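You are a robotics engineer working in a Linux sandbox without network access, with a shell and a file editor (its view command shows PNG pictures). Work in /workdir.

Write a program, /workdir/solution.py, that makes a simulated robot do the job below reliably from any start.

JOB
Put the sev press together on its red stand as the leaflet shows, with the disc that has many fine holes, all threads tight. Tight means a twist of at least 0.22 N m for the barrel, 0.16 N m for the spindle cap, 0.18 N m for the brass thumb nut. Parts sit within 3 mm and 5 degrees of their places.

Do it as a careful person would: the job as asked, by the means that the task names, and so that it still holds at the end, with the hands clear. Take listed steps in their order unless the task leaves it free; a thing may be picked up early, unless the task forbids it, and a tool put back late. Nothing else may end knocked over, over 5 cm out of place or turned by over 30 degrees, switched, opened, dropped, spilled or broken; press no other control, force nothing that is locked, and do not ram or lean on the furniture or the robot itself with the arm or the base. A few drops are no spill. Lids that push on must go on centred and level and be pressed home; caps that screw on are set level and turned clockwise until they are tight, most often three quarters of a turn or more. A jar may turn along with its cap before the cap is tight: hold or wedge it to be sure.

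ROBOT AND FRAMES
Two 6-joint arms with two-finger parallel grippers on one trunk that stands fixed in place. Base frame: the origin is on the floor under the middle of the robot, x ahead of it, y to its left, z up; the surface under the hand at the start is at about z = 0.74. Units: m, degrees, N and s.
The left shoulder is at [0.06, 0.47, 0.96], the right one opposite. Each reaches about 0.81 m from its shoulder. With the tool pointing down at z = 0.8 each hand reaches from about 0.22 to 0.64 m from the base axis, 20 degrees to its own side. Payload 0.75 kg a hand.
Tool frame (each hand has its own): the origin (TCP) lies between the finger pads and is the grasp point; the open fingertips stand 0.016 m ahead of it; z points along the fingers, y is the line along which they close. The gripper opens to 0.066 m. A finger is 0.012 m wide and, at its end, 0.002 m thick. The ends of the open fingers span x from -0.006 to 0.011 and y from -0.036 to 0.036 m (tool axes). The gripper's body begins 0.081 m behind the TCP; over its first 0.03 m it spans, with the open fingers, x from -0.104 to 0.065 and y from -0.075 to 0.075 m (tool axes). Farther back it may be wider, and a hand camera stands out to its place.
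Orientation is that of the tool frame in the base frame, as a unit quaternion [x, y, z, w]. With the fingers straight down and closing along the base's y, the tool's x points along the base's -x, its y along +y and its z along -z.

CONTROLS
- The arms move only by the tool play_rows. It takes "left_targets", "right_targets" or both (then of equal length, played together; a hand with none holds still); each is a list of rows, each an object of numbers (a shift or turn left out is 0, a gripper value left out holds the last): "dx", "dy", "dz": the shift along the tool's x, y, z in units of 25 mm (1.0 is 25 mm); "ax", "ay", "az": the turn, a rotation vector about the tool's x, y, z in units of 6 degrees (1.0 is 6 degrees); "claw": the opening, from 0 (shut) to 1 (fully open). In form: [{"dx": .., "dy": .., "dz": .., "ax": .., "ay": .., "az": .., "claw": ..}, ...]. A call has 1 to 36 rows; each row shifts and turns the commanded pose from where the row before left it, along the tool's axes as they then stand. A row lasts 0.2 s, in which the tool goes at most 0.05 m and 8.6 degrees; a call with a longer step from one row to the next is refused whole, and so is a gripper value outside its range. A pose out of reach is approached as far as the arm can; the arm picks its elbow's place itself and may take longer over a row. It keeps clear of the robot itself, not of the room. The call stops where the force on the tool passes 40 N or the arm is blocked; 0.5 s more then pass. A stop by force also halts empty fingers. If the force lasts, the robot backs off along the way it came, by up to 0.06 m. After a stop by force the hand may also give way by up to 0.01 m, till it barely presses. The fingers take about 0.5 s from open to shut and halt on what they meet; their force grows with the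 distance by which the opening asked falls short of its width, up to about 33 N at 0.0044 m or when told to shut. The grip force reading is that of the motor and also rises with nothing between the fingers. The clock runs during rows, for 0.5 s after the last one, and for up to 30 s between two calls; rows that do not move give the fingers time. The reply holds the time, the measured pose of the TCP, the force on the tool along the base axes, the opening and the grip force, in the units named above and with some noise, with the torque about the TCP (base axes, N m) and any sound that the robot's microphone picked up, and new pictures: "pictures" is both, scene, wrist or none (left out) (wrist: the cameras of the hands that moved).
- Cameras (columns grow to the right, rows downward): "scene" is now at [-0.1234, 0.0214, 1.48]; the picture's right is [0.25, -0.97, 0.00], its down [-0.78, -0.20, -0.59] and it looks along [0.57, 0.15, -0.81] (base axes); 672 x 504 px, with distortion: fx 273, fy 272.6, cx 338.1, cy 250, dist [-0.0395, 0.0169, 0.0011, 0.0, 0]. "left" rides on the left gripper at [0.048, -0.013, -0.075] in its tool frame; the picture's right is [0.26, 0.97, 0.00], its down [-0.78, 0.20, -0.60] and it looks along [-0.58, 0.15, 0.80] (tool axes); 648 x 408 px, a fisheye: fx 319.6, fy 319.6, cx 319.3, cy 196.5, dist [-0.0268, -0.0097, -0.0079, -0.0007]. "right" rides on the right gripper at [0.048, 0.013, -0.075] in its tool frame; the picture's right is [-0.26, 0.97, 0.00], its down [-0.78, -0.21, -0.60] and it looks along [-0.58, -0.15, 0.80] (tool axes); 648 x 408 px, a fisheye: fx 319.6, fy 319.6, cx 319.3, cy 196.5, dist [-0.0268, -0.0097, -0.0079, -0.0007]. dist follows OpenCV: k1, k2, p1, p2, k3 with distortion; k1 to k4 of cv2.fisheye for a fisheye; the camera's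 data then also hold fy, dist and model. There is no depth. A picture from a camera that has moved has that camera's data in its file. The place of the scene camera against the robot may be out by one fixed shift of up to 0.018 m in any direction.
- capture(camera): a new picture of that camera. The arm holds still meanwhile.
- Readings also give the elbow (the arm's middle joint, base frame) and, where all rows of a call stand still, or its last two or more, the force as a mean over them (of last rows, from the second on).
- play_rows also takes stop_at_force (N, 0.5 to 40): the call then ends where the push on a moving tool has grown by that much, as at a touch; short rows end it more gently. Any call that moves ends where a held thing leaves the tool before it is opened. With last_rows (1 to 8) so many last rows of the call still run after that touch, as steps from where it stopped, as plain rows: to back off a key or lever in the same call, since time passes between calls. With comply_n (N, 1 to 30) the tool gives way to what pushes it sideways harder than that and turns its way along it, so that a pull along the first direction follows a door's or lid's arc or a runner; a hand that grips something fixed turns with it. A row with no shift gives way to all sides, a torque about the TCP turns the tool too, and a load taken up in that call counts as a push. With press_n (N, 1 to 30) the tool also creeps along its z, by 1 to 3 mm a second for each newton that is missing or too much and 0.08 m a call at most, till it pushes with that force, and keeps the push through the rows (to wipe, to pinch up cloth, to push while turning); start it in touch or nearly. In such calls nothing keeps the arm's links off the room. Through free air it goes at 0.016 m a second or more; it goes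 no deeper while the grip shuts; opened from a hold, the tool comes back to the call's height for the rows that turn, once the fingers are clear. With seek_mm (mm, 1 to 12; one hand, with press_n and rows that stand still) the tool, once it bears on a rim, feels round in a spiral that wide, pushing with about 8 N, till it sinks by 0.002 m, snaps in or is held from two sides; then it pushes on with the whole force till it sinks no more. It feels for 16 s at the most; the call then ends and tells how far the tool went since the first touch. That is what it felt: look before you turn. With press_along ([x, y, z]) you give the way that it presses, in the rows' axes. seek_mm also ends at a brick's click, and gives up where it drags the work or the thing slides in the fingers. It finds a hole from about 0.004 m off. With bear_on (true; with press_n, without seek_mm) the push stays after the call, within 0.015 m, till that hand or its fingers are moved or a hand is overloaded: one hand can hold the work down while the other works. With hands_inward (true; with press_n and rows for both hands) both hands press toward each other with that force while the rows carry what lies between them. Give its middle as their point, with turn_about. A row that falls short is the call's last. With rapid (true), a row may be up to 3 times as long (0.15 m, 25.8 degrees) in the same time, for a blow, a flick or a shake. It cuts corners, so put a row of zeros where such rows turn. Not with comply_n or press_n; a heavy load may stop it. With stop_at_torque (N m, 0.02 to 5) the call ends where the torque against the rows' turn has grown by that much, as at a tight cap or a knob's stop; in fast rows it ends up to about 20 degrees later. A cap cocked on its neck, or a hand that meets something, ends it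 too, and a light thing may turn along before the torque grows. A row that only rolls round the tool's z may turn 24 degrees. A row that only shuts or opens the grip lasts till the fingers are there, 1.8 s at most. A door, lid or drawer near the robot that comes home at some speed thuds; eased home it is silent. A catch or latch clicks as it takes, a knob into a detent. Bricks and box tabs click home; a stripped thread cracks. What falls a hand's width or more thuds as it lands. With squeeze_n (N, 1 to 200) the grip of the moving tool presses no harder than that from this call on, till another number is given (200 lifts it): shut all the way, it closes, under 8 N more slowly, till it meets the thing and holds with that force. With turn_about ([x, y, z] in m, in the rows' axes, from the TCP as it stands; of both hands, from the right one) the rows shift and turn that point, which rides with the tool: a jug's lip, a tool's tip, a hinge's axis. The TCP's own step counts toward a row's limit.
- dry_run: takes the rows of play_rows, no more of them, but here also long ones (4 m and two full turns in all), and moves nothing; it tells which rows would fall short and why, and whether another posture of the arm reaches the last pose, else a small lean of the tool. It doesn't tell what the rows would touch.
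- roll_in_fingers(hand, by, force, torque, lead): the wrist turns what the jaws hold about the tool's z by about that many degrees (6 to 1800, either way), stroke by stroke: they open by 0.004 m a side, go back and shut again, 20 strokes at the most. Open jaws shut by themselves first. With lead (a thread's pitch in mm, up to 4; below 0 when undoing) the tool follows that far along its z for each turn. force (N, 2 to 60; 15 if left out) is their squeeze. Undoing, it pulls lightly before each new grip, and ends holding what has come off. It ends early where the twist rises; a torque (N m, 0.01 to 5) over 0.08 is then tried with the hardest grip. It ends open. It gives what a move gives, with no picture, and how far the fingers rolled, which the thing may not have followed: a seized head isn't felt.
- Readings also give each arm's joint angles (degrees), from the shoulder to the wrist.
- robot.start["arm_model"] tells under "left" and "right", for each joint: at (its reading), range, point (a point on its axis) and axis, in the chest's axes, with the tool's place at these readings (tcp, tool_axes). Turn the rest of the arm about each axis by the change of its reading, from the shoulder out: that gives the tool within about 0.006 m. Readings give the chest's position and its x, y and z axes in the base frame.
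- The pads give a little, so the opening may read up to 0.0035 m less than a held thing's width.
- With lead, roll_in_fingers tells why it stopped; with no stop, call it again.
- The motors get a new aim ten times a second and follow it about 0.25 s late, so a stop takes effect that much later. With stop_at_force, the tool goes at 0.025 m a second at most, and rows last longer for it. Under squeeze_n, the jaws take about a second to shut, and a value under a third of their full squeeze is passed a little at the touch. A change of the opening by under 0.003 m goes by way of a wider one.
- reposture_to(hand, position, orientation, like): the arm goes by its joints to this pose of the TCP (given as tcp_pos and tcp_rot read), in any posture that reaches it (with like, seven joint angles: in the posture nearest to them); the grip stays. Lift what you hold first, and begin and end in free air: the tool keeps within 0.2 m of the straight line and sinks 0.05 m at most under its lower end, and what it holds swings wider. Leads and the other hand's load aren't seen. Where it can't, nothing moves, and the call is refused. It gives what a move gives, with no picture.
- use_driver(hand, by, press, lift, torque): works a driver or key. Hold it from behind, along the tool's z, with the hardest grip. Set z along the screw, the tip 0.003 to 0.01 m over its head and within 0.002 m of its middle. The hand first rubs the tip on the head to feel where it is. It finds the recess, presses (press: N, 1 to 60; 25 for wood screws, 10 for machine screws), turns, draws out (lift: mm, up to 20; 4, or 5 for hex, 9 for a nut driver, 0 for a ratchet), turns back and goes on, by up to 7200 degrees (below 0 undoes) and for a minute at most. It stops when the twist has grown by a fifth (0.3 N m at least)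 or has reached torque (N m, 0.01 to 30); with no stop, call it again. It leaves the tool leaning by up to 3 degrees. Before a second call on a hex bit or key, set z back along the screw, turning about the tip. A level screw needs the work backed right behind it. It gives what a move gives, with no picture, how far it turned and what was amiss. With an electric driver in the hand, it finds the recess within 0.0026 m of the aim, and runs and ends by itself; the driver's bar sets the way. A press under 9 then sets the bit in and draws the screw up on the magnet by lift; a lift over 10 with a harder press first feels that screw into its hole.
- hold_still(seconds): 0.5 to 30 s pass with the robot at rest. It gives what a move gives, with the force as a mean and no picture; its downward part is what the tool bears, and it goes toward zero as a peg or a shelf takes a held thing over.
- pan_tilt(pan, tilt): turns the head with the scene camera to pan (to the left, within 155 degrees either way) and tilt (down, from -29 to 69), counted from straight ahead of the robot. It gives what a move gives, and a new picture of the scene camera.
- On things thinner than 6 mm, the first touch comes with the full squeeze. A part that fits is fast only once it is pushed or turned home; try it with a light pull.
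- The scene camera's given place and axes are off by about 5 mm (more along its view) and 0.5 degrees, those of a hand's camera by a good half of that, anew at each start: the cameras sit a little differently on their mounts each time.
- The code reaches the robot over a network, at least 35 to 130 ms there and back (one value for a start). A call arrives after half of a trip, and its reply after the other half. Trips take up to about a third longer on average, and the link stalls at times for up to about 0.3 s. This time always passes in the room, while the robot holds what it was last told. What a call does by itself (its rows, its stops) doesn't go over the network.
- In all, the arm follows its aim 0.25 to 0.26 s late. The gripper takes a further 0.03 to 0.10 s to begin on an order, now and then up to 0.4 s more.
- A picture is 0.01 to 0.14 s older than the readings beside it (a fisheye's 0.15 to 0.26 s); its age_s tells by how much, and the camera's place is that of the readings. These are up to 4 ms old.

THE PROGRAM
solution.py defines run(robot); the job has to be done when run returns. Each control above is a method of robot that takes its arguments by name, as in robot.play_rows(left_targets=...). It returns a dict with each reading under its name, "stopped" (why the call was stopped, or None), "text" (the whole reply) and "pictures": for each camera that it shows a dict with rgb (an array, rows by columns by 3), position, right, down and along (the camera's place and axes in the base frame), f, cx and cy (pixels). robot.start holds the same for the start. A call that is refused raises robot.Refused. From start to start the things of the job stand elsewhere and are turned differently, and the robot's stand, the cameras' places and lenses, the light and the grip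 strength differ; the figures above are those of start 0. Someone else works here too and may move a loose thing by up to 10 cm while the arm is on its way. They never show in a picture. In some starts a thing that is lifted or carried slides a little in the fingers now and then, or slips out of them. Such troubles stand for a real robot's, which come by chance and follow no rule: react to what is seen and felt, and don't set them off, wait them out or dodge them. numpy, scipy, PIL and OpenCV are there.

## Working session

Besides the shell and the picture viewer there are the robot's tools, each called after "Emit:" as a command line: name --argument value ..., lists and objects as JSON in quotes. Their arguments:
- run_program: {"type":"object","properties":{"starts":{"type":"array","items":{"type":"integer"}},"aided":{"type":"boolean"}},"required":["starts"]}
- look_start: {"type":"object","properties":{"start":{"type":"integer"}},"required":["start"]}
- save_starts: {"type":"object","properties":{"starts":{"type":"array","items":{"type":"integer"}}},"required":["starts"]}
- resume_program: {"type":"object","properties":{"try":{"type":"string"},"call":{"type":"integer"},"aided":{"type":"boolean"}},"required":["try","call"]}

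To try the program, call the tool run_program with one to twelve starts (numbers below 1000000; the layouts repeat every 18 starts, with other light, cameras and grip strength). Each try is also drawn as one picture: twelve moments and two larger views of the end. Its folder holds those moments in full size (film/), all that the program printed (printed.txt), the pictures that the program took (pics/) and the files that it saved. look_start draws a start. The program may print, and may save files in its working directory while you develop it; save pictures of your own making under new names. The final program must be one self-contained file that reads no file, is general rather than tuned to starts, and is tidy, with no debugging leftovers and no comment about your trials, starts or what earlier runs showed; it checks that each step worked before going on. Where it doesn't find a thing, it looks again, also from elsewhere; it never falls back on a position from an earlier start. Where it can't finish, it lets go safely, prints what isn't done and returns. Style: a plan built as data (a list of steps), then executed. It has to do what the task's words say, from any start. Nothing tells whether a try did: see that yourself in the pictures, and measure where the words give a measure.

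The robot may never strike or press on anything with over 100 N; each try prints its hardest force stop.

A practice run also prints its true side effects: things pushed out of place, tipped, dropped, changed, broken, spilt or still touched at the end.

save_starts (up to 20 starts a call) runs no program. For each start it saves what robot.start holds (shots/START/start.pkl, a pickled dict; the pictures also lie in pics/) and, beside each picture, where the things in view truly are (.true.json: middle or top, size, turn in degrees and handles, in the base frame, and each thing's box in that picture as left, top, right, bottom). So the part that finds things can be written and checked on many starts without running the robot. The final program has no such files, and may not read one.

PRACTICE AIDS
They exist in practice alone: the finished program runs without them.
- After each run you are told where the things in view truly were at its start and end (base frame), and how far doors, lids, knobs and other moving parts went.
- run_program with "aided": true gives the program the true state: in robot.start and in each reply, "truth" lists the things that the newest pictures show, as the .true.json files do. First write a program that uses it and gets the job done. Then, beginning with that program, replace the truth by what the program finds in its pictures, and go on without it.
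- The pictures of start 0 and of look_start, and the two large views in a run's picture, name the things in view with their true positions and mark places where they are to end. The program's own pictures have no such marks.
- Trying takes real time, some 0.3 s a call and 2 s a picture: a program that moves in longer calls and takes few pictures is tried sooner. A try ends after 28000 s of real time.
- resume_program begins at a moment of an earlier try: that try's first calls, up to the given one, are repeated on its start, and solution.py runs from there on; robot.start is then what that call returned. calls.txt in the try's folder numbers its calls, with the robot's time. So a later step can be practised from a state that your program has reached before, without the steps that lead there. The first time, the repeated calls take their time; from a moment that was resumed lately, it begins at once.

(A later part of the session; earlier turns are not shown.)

View /workdir/pics/all0.png

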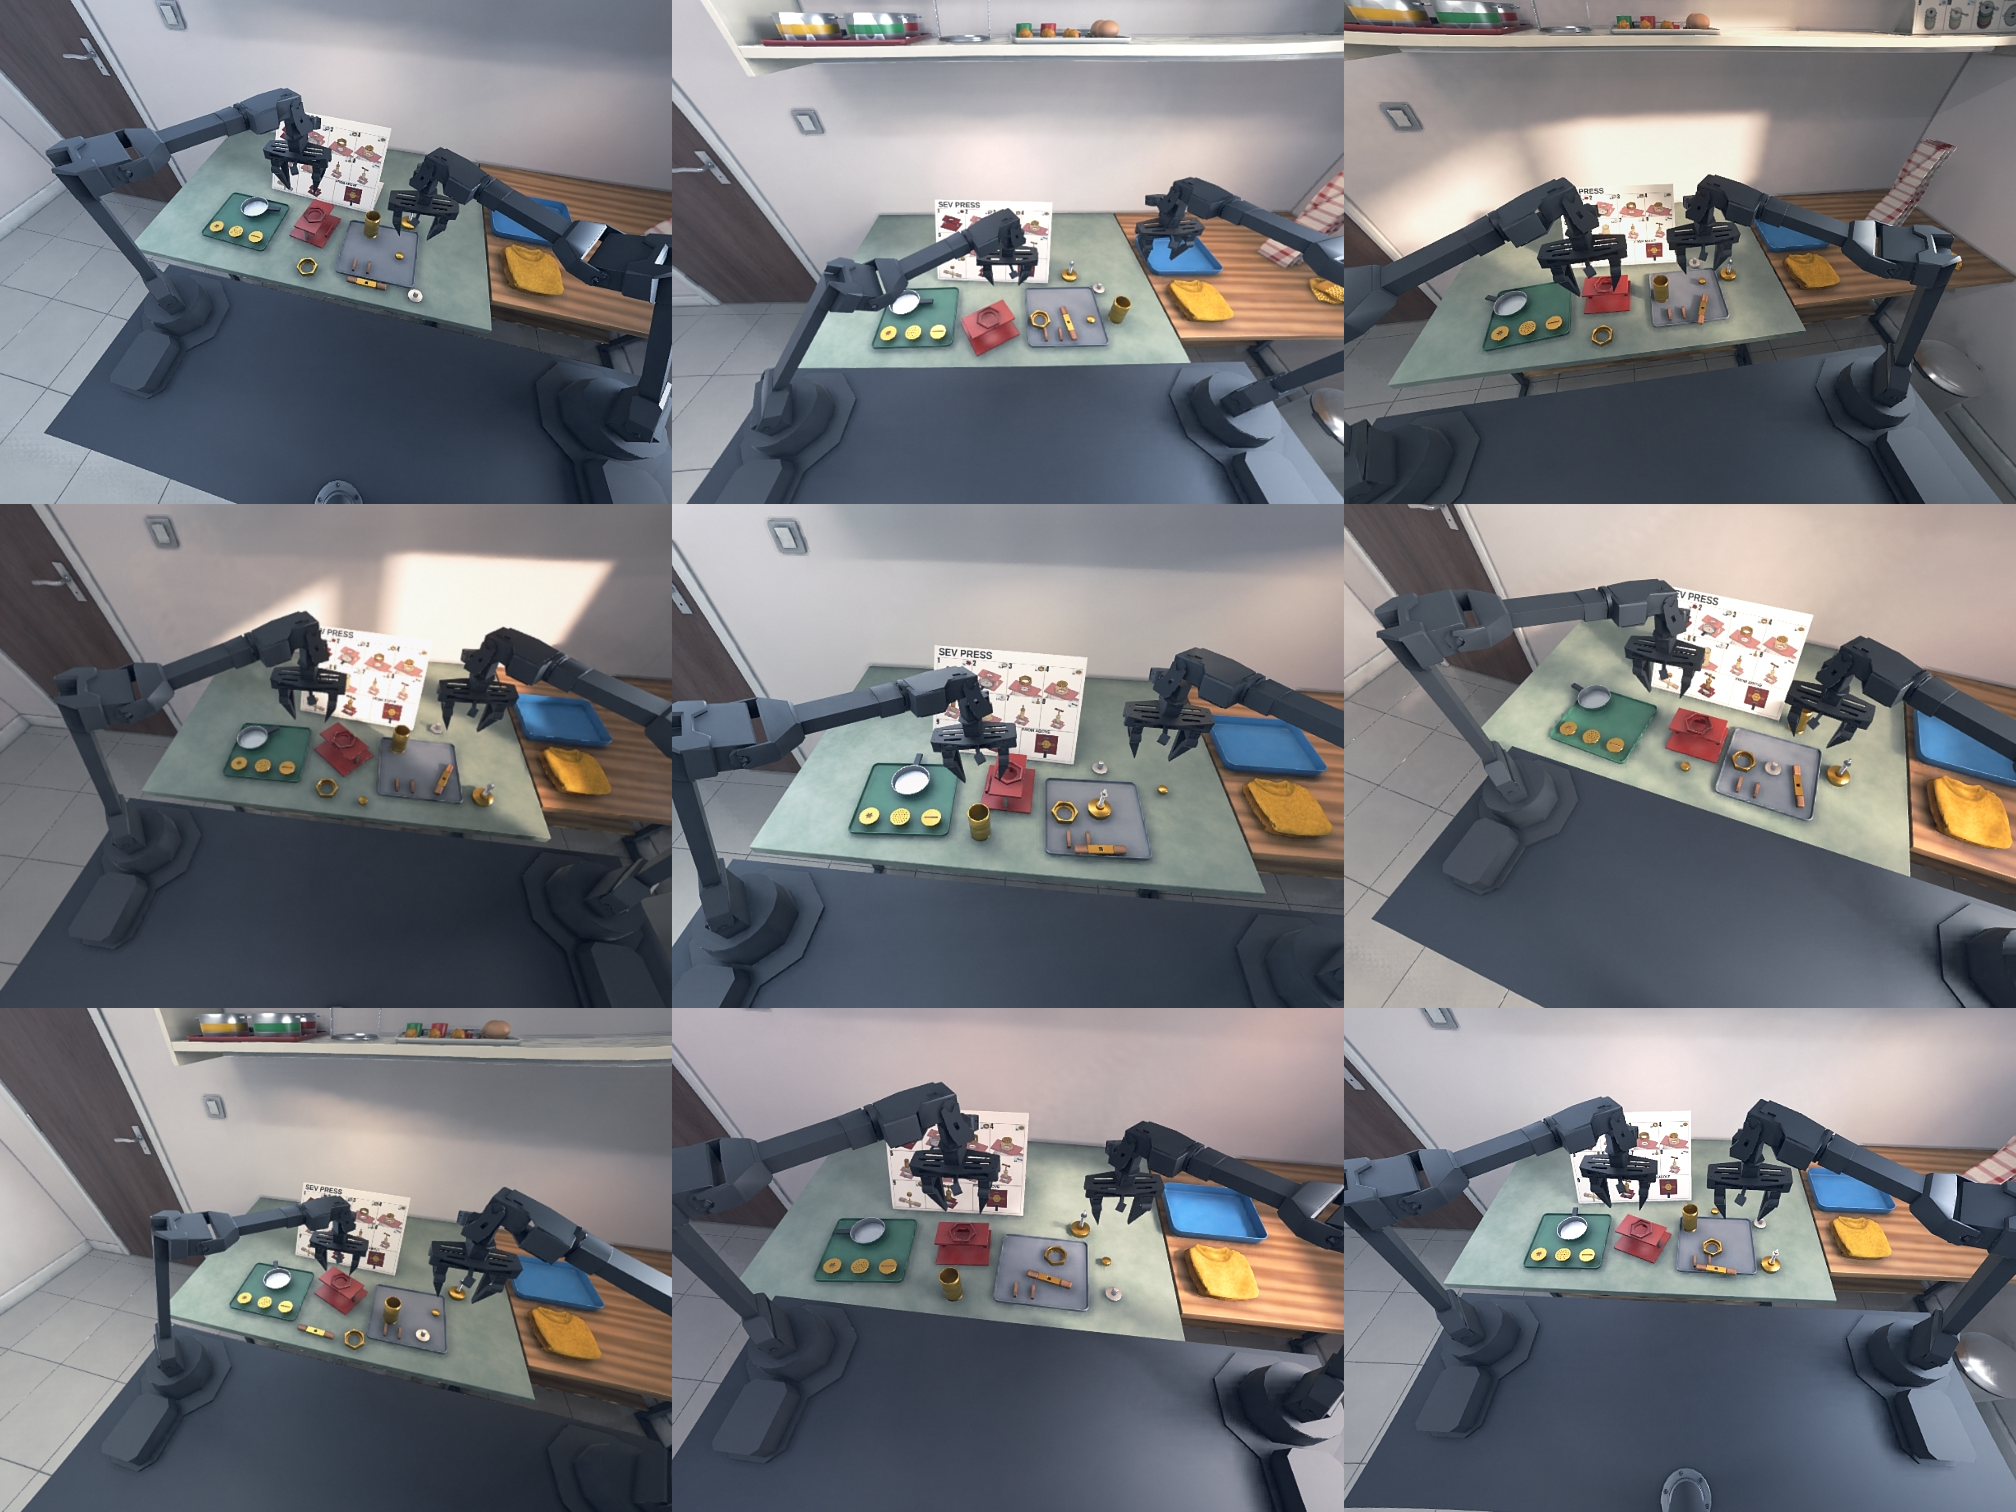

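```bash
cd /workdir; mkdir -p dev; cat > dev/base0.py <<'E'
import numpy as np, cv2, pickle, time
from scipy.spatial.transform import Rotation as Rot
np.set_printoptions(precision=4, suppress=True, linewidth=200)
DOWN = np.diag([-1.,1.,-1.])
def Rz(d): return Rot.from_euler('z',d,degrees=True).as_matrix()
def Ry(d): return Rot.from_euler('y',d,degrees=True).as_matrix()
def Rx(d): return Rot.from_euler('x',d,degrees=True).as_matrix()
class Bot:
    def __init__(s, robot):
        s.r=robot; s.last=robot.start; s.log=[]
        s.cmd={h:s.pose(h) for h in('left','right')}
    def pose(s,h):
        return np.array(s.last[h+'_tcp_pos']), Rot.from_quat(s.last[h+'_tcp_rot']).as_matrix()
    def rows(s,p0,R0,p1,R1,step=0.04,turn=8,claw=None):
        rv=Rot.from_matrix(R0.T@R1).as_rotvec()
        n=max(1,int(np.ceil(max(np.linalg.norm(p1-p0)/step,np.degrees(np.linalg.norm(rv))/turn))))
        out=[];R=R0
        for i in range(n):
            d=R.T@(p1-p0)/n/0.025; a=np.degrees(rv)/n/6
            r=dict(dx=d[0],dy=d[1],dz=d[2],ax=a[0],ay=a[1],az=a[2])
            if claw is not None: r['claw']=claw
            out.append({k:float(v) for k,v in r.items()}); R=R@Rot.from_rotvec(rv/n).as_matrix()
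        return out
    def play(s,h,rows,**k):
        s.last=s.r.play_rows(**{h+'_targets':rows},**k); return s.last
    def go(s,h,p,R=None,step=0.04,turn=8,claw=None,frm='cmd',still=0,**k):
        p0,R0=s.cmd[h] if frm=='cmd' else s.pose(h)
        p=np.array(p,float); R=R0 if R is None else R
        rows=s.rows(p0,R0,p,R,step,turn,claw)+[{'dx':0.}]*still
        for i in range(0,len(rows),36): s.play(h,rows[i:i+36],**k)
        s.cmd[h]=(p,R); s.show(h)
    def show(s,h,tag=''):
        p,R=s.cmd[h]; q,Q=s.pose(h)
        print(tag,h,'t',s.last['time_s'],'cmd',p,'err mm',((q-p)*1e3).round(1),'rot',np.degrees(Rot.from_matrix(Q@R.T).as_rotvec()).round(1),'F',s.last[h+'_contact_force'],'T',s.last[h+'_torque'],'w',s.last[h+'_width'],s.last[h+'_grasp_force'],'q',s.last[h+'_joint angles'],s.last['stopped'])
    def cap(s,c,tag=''):
        r=s.r.capture(camera=c); s.log.append((tag,c,r,s.last)); return r
    def save(s): pickle.dump((s.r.start,s.log),open('log.pkl','wb'))
E
cat dev/base0.py > solution.py; cat >> solution.py <<'E'
def run(robot):
    b=Bot(robot)
    T={t['name']:t for t in robot.start['truth']} if isinstance(robot.start['truth'],list) else None
    print(robot.start['truth'])
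    print([m for m in dir(robot) if not m.startswith('_')])
    L=np.array([0.696,0.089,0.873])
    b.go('right',[0.35,-0.4,1.05],DOWN)
    print(b.last['text']); print(b.last.keys())
    R=Rz(-12)@Ry(-22)@DOWN
    for y,x,z in [(0.0,-0.16,0.97),(0.12,-0.055,0.97),(0,-0.055,0.97),(-0.10,-0.06,0.97),(-0.1,-0.09,0.9),(0,-0.085,0.9),(0.12,-0.08,0.9),(0.12,-0.115,0.85),(0,-0.12,0.85),(-0.1,-0.125,0.85)]:
        b.go('left',[L[0]+x,L[1]+y,z],R)
        r=b.cap('left')
    print(r['text'],r.keys())
    b.go('left',[0.35,0.55,1.05],DOWN)
    b.cap('scene')
    b.save()
E
```

```text
(no output)
```

Emit:
run_program --starts '[4]' --aided true

```text
start 4: the program ran to its end; ended at 18 s after 23 calls; force stops 0; side effects: none; picture: runs/003_start4/film.png
truly, at the start (base frame, m): press stand middle [0.486, 0.062, 0.776], turned -2.0 degrees; catch pan middle [0.498, 0.328, 0.755], turned 91.0 degrees; six-sided ring middle [0.415, -0.087, 0.752], turned -89.0 degrees; fine-holed disc middle [0.358, 0.322, 0.759], turned -86.0 degrees; piston middle [0.58, -0.189, 0.756], turned -176.0 degrees; cross handle middle [0.315, -0.168, 0.757], turned 97.0 degrees; barrel middle [0.345, 0.118, 0.784], turned -176.0 degrees; spindle cap middle [0.434, -0.175, 0.788], turned -105.0 degrees; brass thumb nut middle [0.514, -0.352, 0.749], turned -157.0 degrees; slit disc middle [0.364, 0.244, 0.759], turned -86.0 degrees; grey tray middle [0.417, -0.162, 0.748], turned -89.0 degrees; green tray middle [0.43, 0.327, 0.749], turned -86.0 degrees; star disc middle [0.353, 0.4, 0.759], turned -86.0 degrees; leaflet middle [0.696, 0.089, 0.873], turned -93.0 degrees
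truly, at the end (base frame, m): press stand middle [0.486, 0.062, 0.776], turned -2.0 degrees; catch pan middle [0.498, 0.328, 0.755], turned 91.0 degrees; six-sided ring middle [0.415, -0.087, 0.752], turned -89.0 degrees; fine-holed disc middle [0.358, 0.322, 0.759], turned -86.0 degrees; piston middle [0.58, -0.189, 0.756], turned -176.0 degrees; cross handle middle [0.315, -0.168, 0.757], turned 97.0 degrees; barrel middle [0.345, 0.118, 0.784], turned -176.0 degrees; spindle cap middle [0.434, -0.175, 0.788], turned -105.0 degrees; brass thumb nut middle [0.514, -0.352, 0.749], turned -157.0 degrees; grey tray middle [0.417, -0.162, 0.748], turned -89.0 degrees; folded yellow t-shirt middle [0.483, -0.659, 0.77], turned -89.0 degrees; folded yellow t-shirt middle [0.487, -0.655, 0.75], turned -91.0 degrees; star disc middle [0.353, 0.4, 0.759], turned -86.0 degrees
ft_torque', 'left_width', 'left_grasp_force', 'left_joint angles', 'left_elbow', 'right_tcp_pos', 'right_tcp_rot', 'right_contact_force', 'right_torque', 'right_width', 'right_grasp_force', 'right_joint angles', 'right_elbow', "right joints allow a turn about the tool's z of", 'chest position', 'chest axes', 'head pan, tilt', 'truth', 'pictures'])
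 left t 3.2 cmd [0.536 0.089 0.97 ] err mm [-4.8  3.5  1.5] rot [-0.   0.8  0.4] F [-18.7, 16.9, -4.8] T [0.17, 0.38, 0.08] w 0.0662 0.1 q [42.1, 40.6, 0.0, 47.8, -10.9, 73.4, 32.0] None
 left t 4.6 cmd [0.641 0.209 0.97 ] err mm [ 0.   0.  -0.6] rot [-0.2  0.2  0.1] F [-27.7, 14.0, -8.0] T [-0.08, -0.28, -0.05] w 0.0662 0.1 q [25.7, 50.1, 0.0, 30.7, -5.0, 78.0, 13.9] None
 left t 5.7 cmd [0.641 0.089 0.97 ] err mm [  1.3 101.4   0.5] rot [-0.4  0.1 -0.1] F [2.6, -0.8, 3.2] T [0.1, 0.36, -0.06] w 0.0662 0.0 q [27.2, 58.4, 0.0, 14.2, -5.2, 86.0, 14.5] None
 left t 6.5 cmd [ 0.636 -0.011  0.97 ] err mm [  5.1 200.    0.1] rot [-0.4  0.1 -0.1] F [-9.9, 5.8, -1.2] T [-0.25, -0.3, -0.08] w 0.0662 0.0 q [27.4, 58.1, 0.0, 15.0, -5.3, 85.6, 14.7] None
 left t 7.9 cmd [ 0.606 -0.011  0.9  ] err mm [  0.5 201.3 -23.8] rot [ 0.8  2.3 -0.1] F [26.2, -14.2, -2.2] T [0.08, 0.28, 0.03] w 0.0662 0.0 q [29.0, 45.8, 0.0, 56.0, -6.8, 59.7, 19.3] None
 left t 9.2 cmd [0.611 0.089 0.9  ] err mm [  2.9 194.3 -20.6] rot [ 0.2  1.8 -0. ] F [22.9, -8.4, -0.8] T [0.17, 0.28, -0.01] w 0.0662 0.0 q [19.5, 37.8, 0.0, 70.3, -3.0, 51.9, 8.8] None
 left t 10.6 cmd [0.616 0.209 0.9  ] err mm [  4.1 191.8 -22.3] rot [-0.5  2.  -0.2] F [22.3, -3.1, -2.7] T [0.09, 0.36, -0.04] w 0.0662 0.1 q [6.0, 34.0, 0.0, 77.6, 3.8, 48.6, -8.0] None
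 left t 11.7 cmd [0.581 0.209 0.85 ] err mm [  0.9 194.8 -18.8] rot [-0.5  1.9  0.2] F [18.6, -1.4, -5.5] T [0.07, 0.25, -0.02] w 0.0662 0.0 q [6.1, 31.6, 0.0, 92.0, 4.7, 36.6, -8.9] None
 left t 13.2 cmd [0.576 0.089 0.85 ] err mm [  1.5 195.3  -3.2] rot [-0.7  0.3 -0.1] F [-16.6, 5.7, 1.2] T [-0.15, -0.26, 0.02] w 0.0662 0.0 q [20.7, 33.2, 0.0, 86.1, -4.1, 39.1, 11.4] None
 left t 14.4 cmd [ 0.571 -0.011  0.85 ] err mm [  3.1 199.4  -3. ] rot [-0.5  0.1 -0. ] F [-17.5, 10.6, 0.4] T [-0.23, -0.22, -0.02] w 0.0662 0.0 q [30.9, 40.2, 0.0, 73.0, -9.0, 46.2, 23.9] None
taken dict_keys(['stopped', 'text', 'taken', 'truth', 'pictures'])
 left t 18.3 cmd [0.35 0.55 1.05] err mm [  5.1 194.1  -9.4] rot [-1.6 -0.3 -0.1] F [-11.4, -10.7, -7.8] T [0.15, -0.29, 0.0] w 0.0662 0.1 q [-43.5, 9.1, 0.0, 82.2, 1.3, 89.7, -43.7] None
```

```bash
cd /workdir; ls runs/003_start4 runs/003_start4/pics; head -c 7000 runs/003_start4/printed.txt | tail -c 3500; cat runs/003_start4/calls.txt | cut -c1-300
cat > dev/mont.py <<'E'
import sys,cv2,numpy as np
def mont(ims,cols=3):
    h=max(i.shape[0] for i in ims); w=max(i.shape[1] for i in ims)
    ims=[cv2.copyMakeBorder(i,0,h-i.shape[0],0,w-i.shape[1],0) for i in ims]
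    while len(ims)%cols: ims.append(ims[0]*0)
    return np.vstack([np.hstack(ims[r:r+cols]) for r in range(0,len(ims),cols)])
if __name__=='__main__':
    out,cols,flip,sc=sys.argv[1],int(sys.argv[2]),int(sys.argv[3]),float(sys.argv[4])
    ims=[]
    for f in sys.argv[5:]:
        i=cv2.imread(f)
        if flip and 'scene' not in f: i=i[::-1,::-1].copy()
        i=cv2.resize(i,None,fx=sc,fy=sc,interpolation=cv2.INTER_CUBIC if sc>1 else cv2.INTER_AREA)
        cv2.putText(i,f.split('/')[-1][:-4],(5,15),0,0.5,(0,255,255),1); ims.append(i)
    cv2.imwrite(out,mont(ims,cols))
E
python3 dev/mont.py pics/m.png 3 1 1 runs/003_start4/pics/*left.png
```

```text
runs/003_start4:
calls.txt
film
film.png
log.pkl
pics
printed.txt
solution.py

runs/003_start4/pics:
000_left.json
000_left.png
000_right.json
000_right.png
000_scene.json
000_scene.png
003_left.json
003_left.png
005_left.json
005_left.png
008_left.json
008_left.png
010_left.json
010_left.png
012_left.json
012_left.png
014_left.json
014_left.png
016_left.json
016_left.png
019_left.json
019_left.png
021_left.json
021_left.png
023_left.json
023_left.png
026_scene.json
026_scene.png
 F [11.9, 3.6, 2.9] T [0.06, -0.42, -0.02] w 0.0658 0.1 q [14.0, -10.9, 0.0, 104.4, 0.4, 86.8, 14.0] None
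time_s: 1.6
left_tcp_pos: [0.338, 0.1032, 0.9729]
left_tcp_rot: [0.0, 1.0, 0.006, -0.005]
left_contact_force: [-5.7, 5.7, -2.9]
left_torque: [-0.26, -0.27, -0.01]
left_width: 0.0662
left_grasp_force: 0.1
left_joint angles: [52.8, 21.8, 0.0, 76.6, 0.1, 82.6, 52.7]
left_elbow: [0.1623, 0.3379, 1.2168]
right_tcp_pos: [0.3509, -0.3962, 1.0475]
right_tcp_rot: [0.0, 1.0, 0.002, -0.004]
right_contact_force: [11.9, 3.6, 2.9]
right_torque: [0.06, -0.42, -0.02]
right_width: 0.0658
right_grasp_force: 0.1
right_joint angles: [14.0, -10.9, 0.0, 104.4, 0.4, 86.8, 14.0]
right_elbow: [0.0634, -0.4711, 1.267]
right joints allow a turn about the tool's z of: [160.0, -180.0]
chest position: [-0.0002, 0.0002, 0.96]
chest axes: [[1.0, 0.0, 0.0], [0.0, 1.0, 0.0], [0.0, 0.0, 1.0]]
head pan, tilt: [5.1, 45.8]
dict_keys(['stopped', 'text', 'time_s', 'left_tcp_pos', 'left_tcp_rot', 'left_contact_force', 'left_torque', 'left_width', 'left_grasp_force', 'left_joint angles', 'left_elbow', 'right_tcp_pos', 'right_tcp_rot', 'right_contact_force', 'right_torque', 'right_width', 'right_grasp_force', 'right_joint angles', 'right_elbow', "right joints allow a turn about the tool's z of", 'chest position', 'chest axes', 'head pan, tilt', 'truth', 'pictures'])
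 left t 3.2 cmd [0.536 0.089 0.97 ] err mm [-4.8  3.5  1.5] rot [-0.   0.8  0.4] F [-18.7, 16.9, -4.8] T [0.17, 0.38, 0.08] w 0.0662 0.1 q [42.1, 40.6, 0.0, 47.8, -10.9, 73.4, 32.0] None
 left t 4.6 cmd [0.641 0.209 0.97 ] err mm [ 0.   0.  -0.6] rot [-0.2  0.2  0.1] F [-27.7, 14.0, -8.0] T [-0.08, -0.28, -0.05] w 0.0662 0.1 q [25.7, 50.1, 0.0, 30.7, -5.0, 78.0, 13.9] None
 left t 5.7 cmd [0.641 0.089 0.97 ] err mm [  1.3 101.4   0.5] rot [-0.4  0.1 -0.1] F [2.6, -0.8, 3.2] T [0.1, 0.36, -0.06] w 0.0662 0.0 q [27.2, 58.4, 0.0, 14.2, -5.2, 86.0, 14.5] None
 left t 6.5 cmd [ 0.636 -0.011  0.97 ] err mm [  5.1 200.    0.1] rot [-0.4  0.1 -0.1] F [-9.9, 5.8, -1.2] T [-0.25, -0.3, -0.08] w 0.0662 0.0 q [27.4, 58.1, 0.0, 15.0, -5.3, 85.6, 14.7] None
 left t 7.9 cmd [ 0.606 -0.011  0.9  ] err mm [  0.5 201.3 -23.8] rot [ 0.8  2.3 -0.1] F [26.2, -14.2, -2.2] T [0.08, 0.28, 0.03] w 0.0662 0.0 q [29.0, 45.8, 0.0, 56.0, -6.8, 59.7, 19.3] None
 left t 9.2 cmd [0.611 0.089 0.9  ] err mm [  2.9 194.3 -20.6] rot [ 0.2  1.8 -0. ] F [22.9, -8.4, -0.8] T [0.17, 0.28, -0.01] w 0.0662 0.0 q [19.5, 37.8, 0.0, 70.3, -3.0, 51.9, 8.8] None
 left t 10.6 cmd [0.616 0.209 0.9  ] err mm [  4.1 191.8 -22.3] rot [-0.5  2.  -0.2] F [22.3, -3.1, -2.7] T [0.09, 0.36, -0.04] w 0.0662 0.1 q [6.0, 34.0, 0.0, 77.6, 3.8, 48.6, -8.0] None
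 left t 11.7 cmd [0.581 0.209 0.85 ] err mm [  0.9 194.8 -18.8] rot [-0.5  1.9  0.2] F [18.6, -1.4, -5.5] T [0.07, 0.25, -0.02] w 0.0662 0.0 q [6.1, 31.6, 0.0, 92.0, 4.7, 36.6, -8.9] None
 left t 13.2 cmd [0.576 0.089 0.85 ] err mm [  1.5 195.3  -3.2] rot [-0.7  0.3 -0.1] F [-16.6, 5.7, 1.2] T [-0.15, -0.26, 0.02] w 0.0662 0.0 q [20.7, 33.2, 0.0, 86.1, -4.1, 39.1, 11.4] None
 left t 14.4 cmd [ 0.571 -0.011  0.85 ] err mm [  3.1 199.4  -3. ] rot [-0.5  0.1 -0. ] F [-17.5, 10.6, 0.4] T [-0.23, -0.22, -0.02] w 0.0662 0.0 q [30.9, 40.2, 0.0, 73.0, -9.0, 46.2, 23.9] None
taken dict_keys(['stopped', 'text', 'taken', 'truth', 'pictures'])
 left t 18.3 cmd [0.35 0.55 1.05] err mm [  5.1 194.1  -9.4] rot [-1.6 -0.3 -0.1] F [-11.4, -10.7, -7.8] T [0.15, -0.29, 0.0] w 0.0662 0.1 q [-43.5, 9.1, 0.0, 82.2, 1.3, 89.7, -43.7] None
1 1.6 s play_rows
2 3.2 s play_rows
3 3.2 s capture
4 4.6 s play_rows
5 4.7 s capture
6 5.7 s play_rows
7 5.7 s capture
8 6.5 s play_rows
9 6.6 s capture
10 7.9 s play_rows
11 8.0 s capture
12 9.2 s play_rows
13 9.2 s capture
14 10.6 s play_rows
15 10.7 s capture
16 11.7 s play_rows
17 11.8 s capture
18 13.2 s play_rows
19 13.2 s capture
20 14.4 s play_rows
21 14.5 s capture
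22 18.3 s play_rows
23 18.4 s capture
```

View /workdir/pics/m.png

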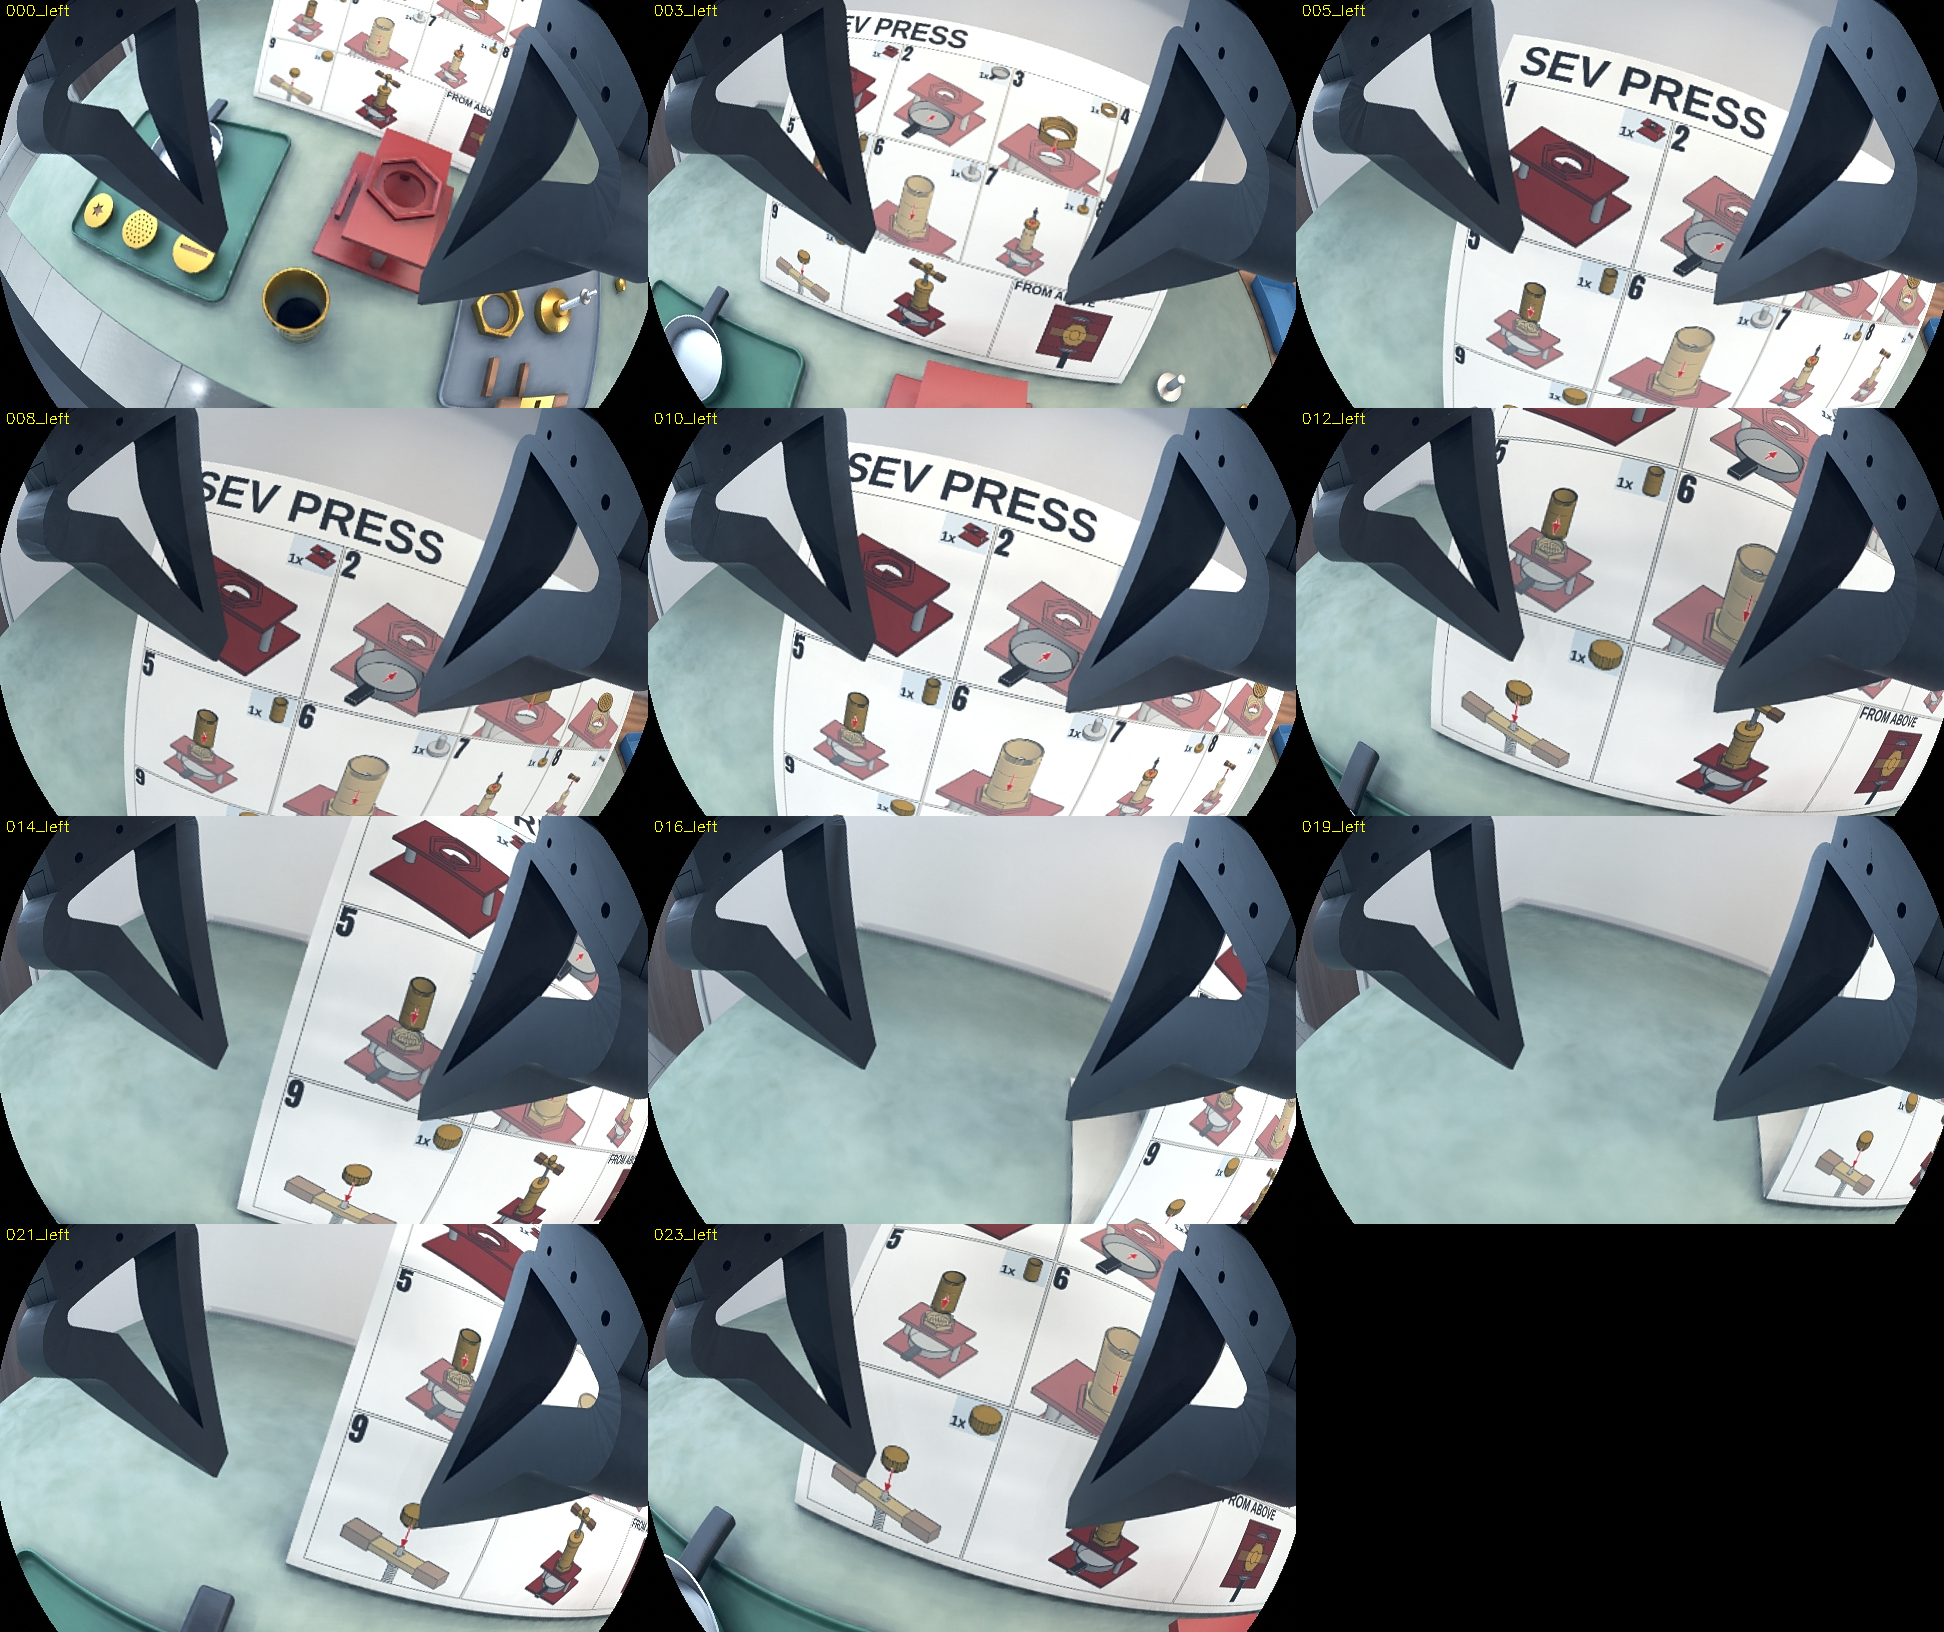

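```bash
cd /workdir; cat > dev/kin.py <<'E'
class Kin:
    def __init__(s, m, chest):
        k=[0,1,3,4,5,6]
        s.at=np.array(m['at'])[k]; s.rng=np.array(m['range'])[k]
        s.pt=np.array(m['point'])[k]+chest; s.ax=np.array(m['axis'])[k]; s.ax/=np.linalg.norm(s.ax,axis=1)[:,None]
        s.tcp=np.array(m['tcp'])+chest; s.R=Rot.from_matrix(np.array(m['tool_axes']).T).as_matrix()
    def fk(s,q,jac=False):
        R=np.eye(3);t=np.zeros(3);A=[];P=[]
        for i in range(6):
            A.append(R@s.ax[i]);P.append(R@s.pt[i]+t)
            Ri=cv2.Rodrigues(s.ax[i]*np.radians(q[i]-s.at[i]))[0]
            t=t+R@(s.pt[i]-Ri@s.pt[i]);R=R@Ri
        p=R@s.tcp+t
        if jac:
            A=np.array(A);return p,R@s.R,np.vstack([np.cross(A,p-np.array(P)).T,A.T])
        return p,R@s.R
    def ik(s,p,R,q):
        q=np.array(q,float)
        for _ in range(60):
            a,B,J=s.fk(q,True)
            e=np.r_[p-a,Rot.from_matrix(R@B.T).as_rotvec()]
            if np.abs(e).max()<1e-6: break
            d=np.degrees(np.linalg.solve(J.T@J+1e-7*np.eye(6),J.T@e))
            q+=d*min(1,20/np.abs(d).max()); q[2]=max(q[2],5)
        return q,np.abs(e).max()<1e-4
E
cat dev/base0.py dev/kin.py > solution.py; cat >> solution.py <<'E'
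def run(robot):
    b=Bot(robot)
    T={t['name']:t for t in robot.start['truth']}
    K={h:Kin(robot.start['arm_model'][h],np.array([0,0,0.96])) for h in('left','right')}
    def q(h): return np.array(b.last[h+'_joint angles'])[[0,1,3,4,5,6]]
    def look(h,pt,dist,yaw,pitch,tag):
        s=1 if h=='left' else -1
        R=Rz(yaw)@Ry(-pitch)@DOWN
        cam=np.array([0.048,-0.013*s,-0.075]); al=np.array([-0.30,0.13*s,0.9]); al/=np.linalg.norm(al)
        p=np.array(pt)-R@(cam+al*dist)
        qq,ok=K[h].ik(p,R,q(h))
        if not ok or qq[2]<18: print('no reach',tag,p,qq); return
        b.go(h,p,R); b.cap(h,tag)
    L=np.array(T['leaflet']['centre'])
    b.go('right',[0.35,-0.4,1.05],DOWN)
    for dy,dz in [(-0.05,0.06),(-0.15,0.06),(-0.15,0.0),(-0.05,0),(0.05,0),(0.05,0.06),(0.15,0.06),(0.15,0),(0.15,-0.08),(0,-0.08),(-0.14,-0.08)]:
        look('left',L+Rz(3)@np.array([dz*0.6-0.01,dy,dz]),0.15,-25,35,'leaf')
    b.go('left',[0.4,0.3,1.0],DOWN)
    S=np.array(T['press stand']['centre'])
    for yaw,pitch,d in [(0,-15,0.2),(0,20,0.2),(-45,20,0.2),(-90,20,0.2),(-90,45,0.22),(-45,45,0.22)]:
        look('left',S,d,yaw,pitch,'stand')
    b.go('left',[0.4,0.4,0.95],DOWN)
    for n,d in [('catch pan',0.18),('fine-holed disc',0.13)]:
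        for yaw,pitch in [(0,-15),(0,15),(0,40),(-60,20)]:
            look('left',T[n]['centre'],d,yaw,pitch,n)
    b.go('left',[0.35,0.35,0.98],DOWN)
    for yaw,pitch,d in [(-45,-17,0.18),(-45,15,0.18),(-45,45,0.17)]:
        look('left',T['barrel']['centre'],d,yaw,pitch,'barrel')
    b.go('left',[0.3,0.55,1.05],DOWN)
    for n,d in [('six-sided ring',0.135),('cross handle',0.14),('brass thumb nut',0.125),('piston',0.135),('spindle cap',0.17)]:
        b.go('right',[0.36,-0.2,0.98],Rz(30)@DOWN)
        for yaw,pitch in [(40,-17),(40,0),(40,20),(40,40)]:
            look('right',T[n]['centre'],d,yaw,pitch,n)
    b.go('right',[0.3,-0.55,1.05],DOWN)
    b.cap('scene')
    b.save()
E
```

```text
(no output)
```

Emit:
run_program --starts '[7]' --aided true

```text
start 7: the program ran to its end; ended at 98 s after 102 calls; force stops 0; side effects: none; picture: runs/004_start7/film.png
truly, at the start (base frame, m): press stand middle [0.442, 0.215, 0.776], turned -85.0 degrees; catch pan middle [0.449, 0.533, 0.755], turned -171.0 degrees; six-sided ring middle [0.434, -0.051, 0.752], turned -17.0 degrees; fine-holed disc middle [0.328, 0.485, 0.759], turned -84.0 degrees; piston middle [0.331, -0.209, 0.756], turned -134.0 degrees; cross handle middle [0.354, -0.036, 0.751], turned 77.0 degrees; barrel middle [0.285, 0.213, 0.784], turned -152.0 degrees; spindle cap middle [0.548, -0.123, 0.784], turned -34.0 degrees; brass thumb nut middle [0.433, -0.195, 0.749], turned 28.0 degrees; grey tray middle [0.386, -0.019, 0.748], turned -91.0 degrees; slit disc middle [0.337, 0.407, 0.759], turned -84.0 degrees; folded yellow t-shirt middle [0.433, -0.509, 0.77], turned -89.0 degrees; folded yellow t-shirt middle [0.437, -0.505, 0.75], turned -91.0 degrees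; leaflet middle [0.671, 0.27, 0.873], turned -87.0 degrees
truly, at the end (base frame, m): press stand middle [0.442, 0.215, 0.776], turned -85.0 degrees; catch pan middle [0.449, 0.533, 0.755], turned -171.0 degrees; six-sided ring middle [0.417, 0.006, 0.752], turned -17.0 degrees; fine-holed disc middle [0.328, 0.485, 0.759], turned -84.0 degrees; piston middle [0.331, -0.209, 0.756], turned -134.0 degrees; cross handle middle [0.354, -0.036, 0.751], turned 77.0 degrees; barrel middle [0.285, 0.213, 0.784], turned -152.0 degrees; spindle cap middle [0.548, -0.123, 0.784], turned -34.0 degrees; brass thumb nut middle [0.433, -0.195, 0.749], turned 28.0 degrees; star disc middle [0.32, 0.562, 0.759], turned -84.0 degrees; green tray middle [0.4, 0.492, 0.749], turned -84.0 degrees; slit disc middle [0.337, 0.407, 0.759], turned -84.0 degrees; folded yellow t-shirt middle [0.433, -0.509, 0.77], turned -89.0 degrees; folded yellow t-shirt middle [0.437, -0.505, 0.75], turned -91.0 degrees
 [-0.11, 0.26, -0.07] w 0.0661 0.1 q [36.6, 37.3, 0.0, 88.1, 0.0, 57.1, -3.1] None
 right t 78.1 cmd [ 0.4257 -0.196   0.7919] err mm [-2.5 -6.5  0.1] rot [-1.4  1.9 -0.4] F [10.9, 9.2, -6.5] T [-0.2, 0.17, 0.07] w 0.0661 0.1 q [35.8, 26.4, 0.0, 110.8, 2.8, 25.3, -6.1] None
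 right t 79.4 cmd [ 0.4147 -0.2052  0.7872] err mm [ 1.8 -2.4  2.8] rot [-5.8  7.6  0. ] F [10.0, 7.3, -8.4] T [-0.02, 0.43, 0.18] w 0.0661 0.0 q [35.1, 23.6, 0.0, 122.5, 37.3, 4.6, -41.2] None
 right t 81.8 cmd [ 0.36 -0.2   0.98] err mm [24.2 13.4 18.2] rot [-5.   5.8 -0.4] F [-12.5, -12.1, -5.3] T [0.08, -0.24, 0.08] w 0.0661 0.1 q [41.1, 19.9, 0.0, 75.0, 0.0, 92.8, 11.5] None
 right t 83.4 cmd [ 0.3434 -0.1917  0.804 ] err mm [12.6 -0.8 27.7] rot [-4.6  5.4 -0.8] F [4.9, 2.2, 4.9] T [-0.32, 0.33, -0.03] w 0.0661 0.1 q [42.5, 36.9, 0.0, 83.2, 1.3, 84.1, 3.0] None
 right t 84.7 cmd [ 0.3319 -0.2013  0.8079] err mm [ 8.1 -1.6 14.2] rot [-6.3  7.2 -0.7] F [10.8, 11.1, -3.7] T [-0.14, 0.25, 0.0] w 0.0661 0.0 q [43.4, 25.8, 0.0, 102.3, 0.5, 61.5, 3.7] None
 right t 86.0 cmd [ 0.3181 -0.2129  0.8067] err mm [ 7.7 -0.5 18.1] rot [-5.8  7.2 -0.5] F [9.8, 9.5, -4.5] T [-0.15, 0.21, -0.03] w 0.0661 0.1 q [44.5, 13.1, 0.0, 123.5, -1.6, 32.8, 6.2] None
 right t 87.5 cmd [ 0.3054 -0.2235  0.7994] err mm [10.2 -0.4 21.6] rot [-7.3  8.7 -0.8] F [9.8, 8.4, -6.0] T [-0.41, 0.08, -0.18] w 0.0661 0.0 q [45.7, 7.5, 0.0, 140.0, -38.6, 5.3, 44.1] None
 right t 89.7 cmd [ 0.36 -0.2   0.98] err mm [29.3 20.4 12.8] rot [-6.3  7.7  0.1] F [-14.3, -12.9, -6.1] T [0.04, -0.23, 0.03] w 0.0661 0.0 q [41.3, 23.5, 0.0, 70.6, 0.2, 95.8, 11.1] None
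no reach spindle cap [ 0.5567 -0.1026  0.8666] [ 36.7995  60.9426  30.6     -0.8136 105.4661  -3.2534]
 right t 91.4 cmd [ 0.5375 -0.1187  0.8688] err mm [-36.5 -14.2  19.5] rot [-7.   8.1 -3.6] F [-13.5, -9.0, 0.5] T [0.35, -0.29, -0.04] w 0.0661 0.0 q [37.5, 64.3, 0.0, 16.4, -0.4, 110.1, 0.9] None
 right t 92.9 cmd [ 0.5155 -0.1371  0.8619] err mm [-34.9 -13.7  16.2] rot [-7.8  9.2 -3.1] F [16.6, 12.9, -1.7] T [-0.03, 0.17, 0.0] w 0.0661 0.1 q [37.4, 34.1, 0.0, 75.2, -0.5, 62.7, 0.7] None
 right t 94.2 cmd [ 0.4967 -0.1529  0.8456] err mm [-37.7 -15.9  22.7] rot [-8.1  9.2 -3.1] F [11.9, 9.8, -4.1] T [-0.14, 0.21, -0.01] w 0.0661 0.1 q [37.4, 20.9, 0.0, 104.5, -1.6, 27.0, 1.4] None
 right t 97.5 cmd [ 0.3  -0.55  1.05] err mm [-24.6  23.8  97.6] rot [-5.9  8.4 -3.1] F [-2.2, 0.6, -9.5] T [0.05, -0.37, 0.02] w 0.0661 0.0 q [-8.5, -19.0, 0.0, 93.3, -7.5, 113.2, -8.0] None
```

```bash
cd /workdir; d=$(ls -d runs/*|tail -1); ls $d/pics/*.png | xargs -n1 basename | tr '\n' ' '; grep "no reach" $d/printed.txt
```

```text
000_left.png 000_right.png 000_scene.png 003_left.png 006_left.png 008_left.png 010_left.png 012_left.png 014_left.png 017_left.png 019_left.png 021_left.png 024_left.png 027_left.png 030_left.png 032_left.png 034_left.png 037_left.png 039_left.png 043_left.png 045_left.png 047_left.png 050_left.png 052_left.png 054_left.png 057_left.png 059_left.png 063_left.png 065_left.png 067_left.png 072_right.png 075_right.png 077_right.png 081_right.png 083_right.png 085_right.png 087_right.png 091_right.png 093_right.png 095_right.png 098_right.png 101_right.png 104_right.png 106_right.png 108_right.png 112_right.png 114_right.png 116_right.png 119_scene.png no reach leaf [0.6681 0.1305 0.9876] [29.9968 65.8004  5.     -2.8687 78.7082  4.6059]
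no reach six-sided ring [ 0.4464 -0.0337  0.8   ] [ 47.7076  69.1757  25.       2.1276 102.71     7.7348]
no reach spindle cap [ 0.5567 -0.1026  0.8666] [ 36.7995  60.9426  30.6     -0.8136 105.4661  -3.2534]
```

```bash
cd /workdir; d=runs/004_start7/pics; python3 dev/mont.py pics/m.png 3 1 1 $d/{003,006,008,010,012,014,017,019,021,024}_left.png;  python3 dev/mont.py pics/m2.png 3 1 1 $d/{027,030,032,034,037,039,043,045,047,050,052,054}_left.png
```

```text
(no output)
```

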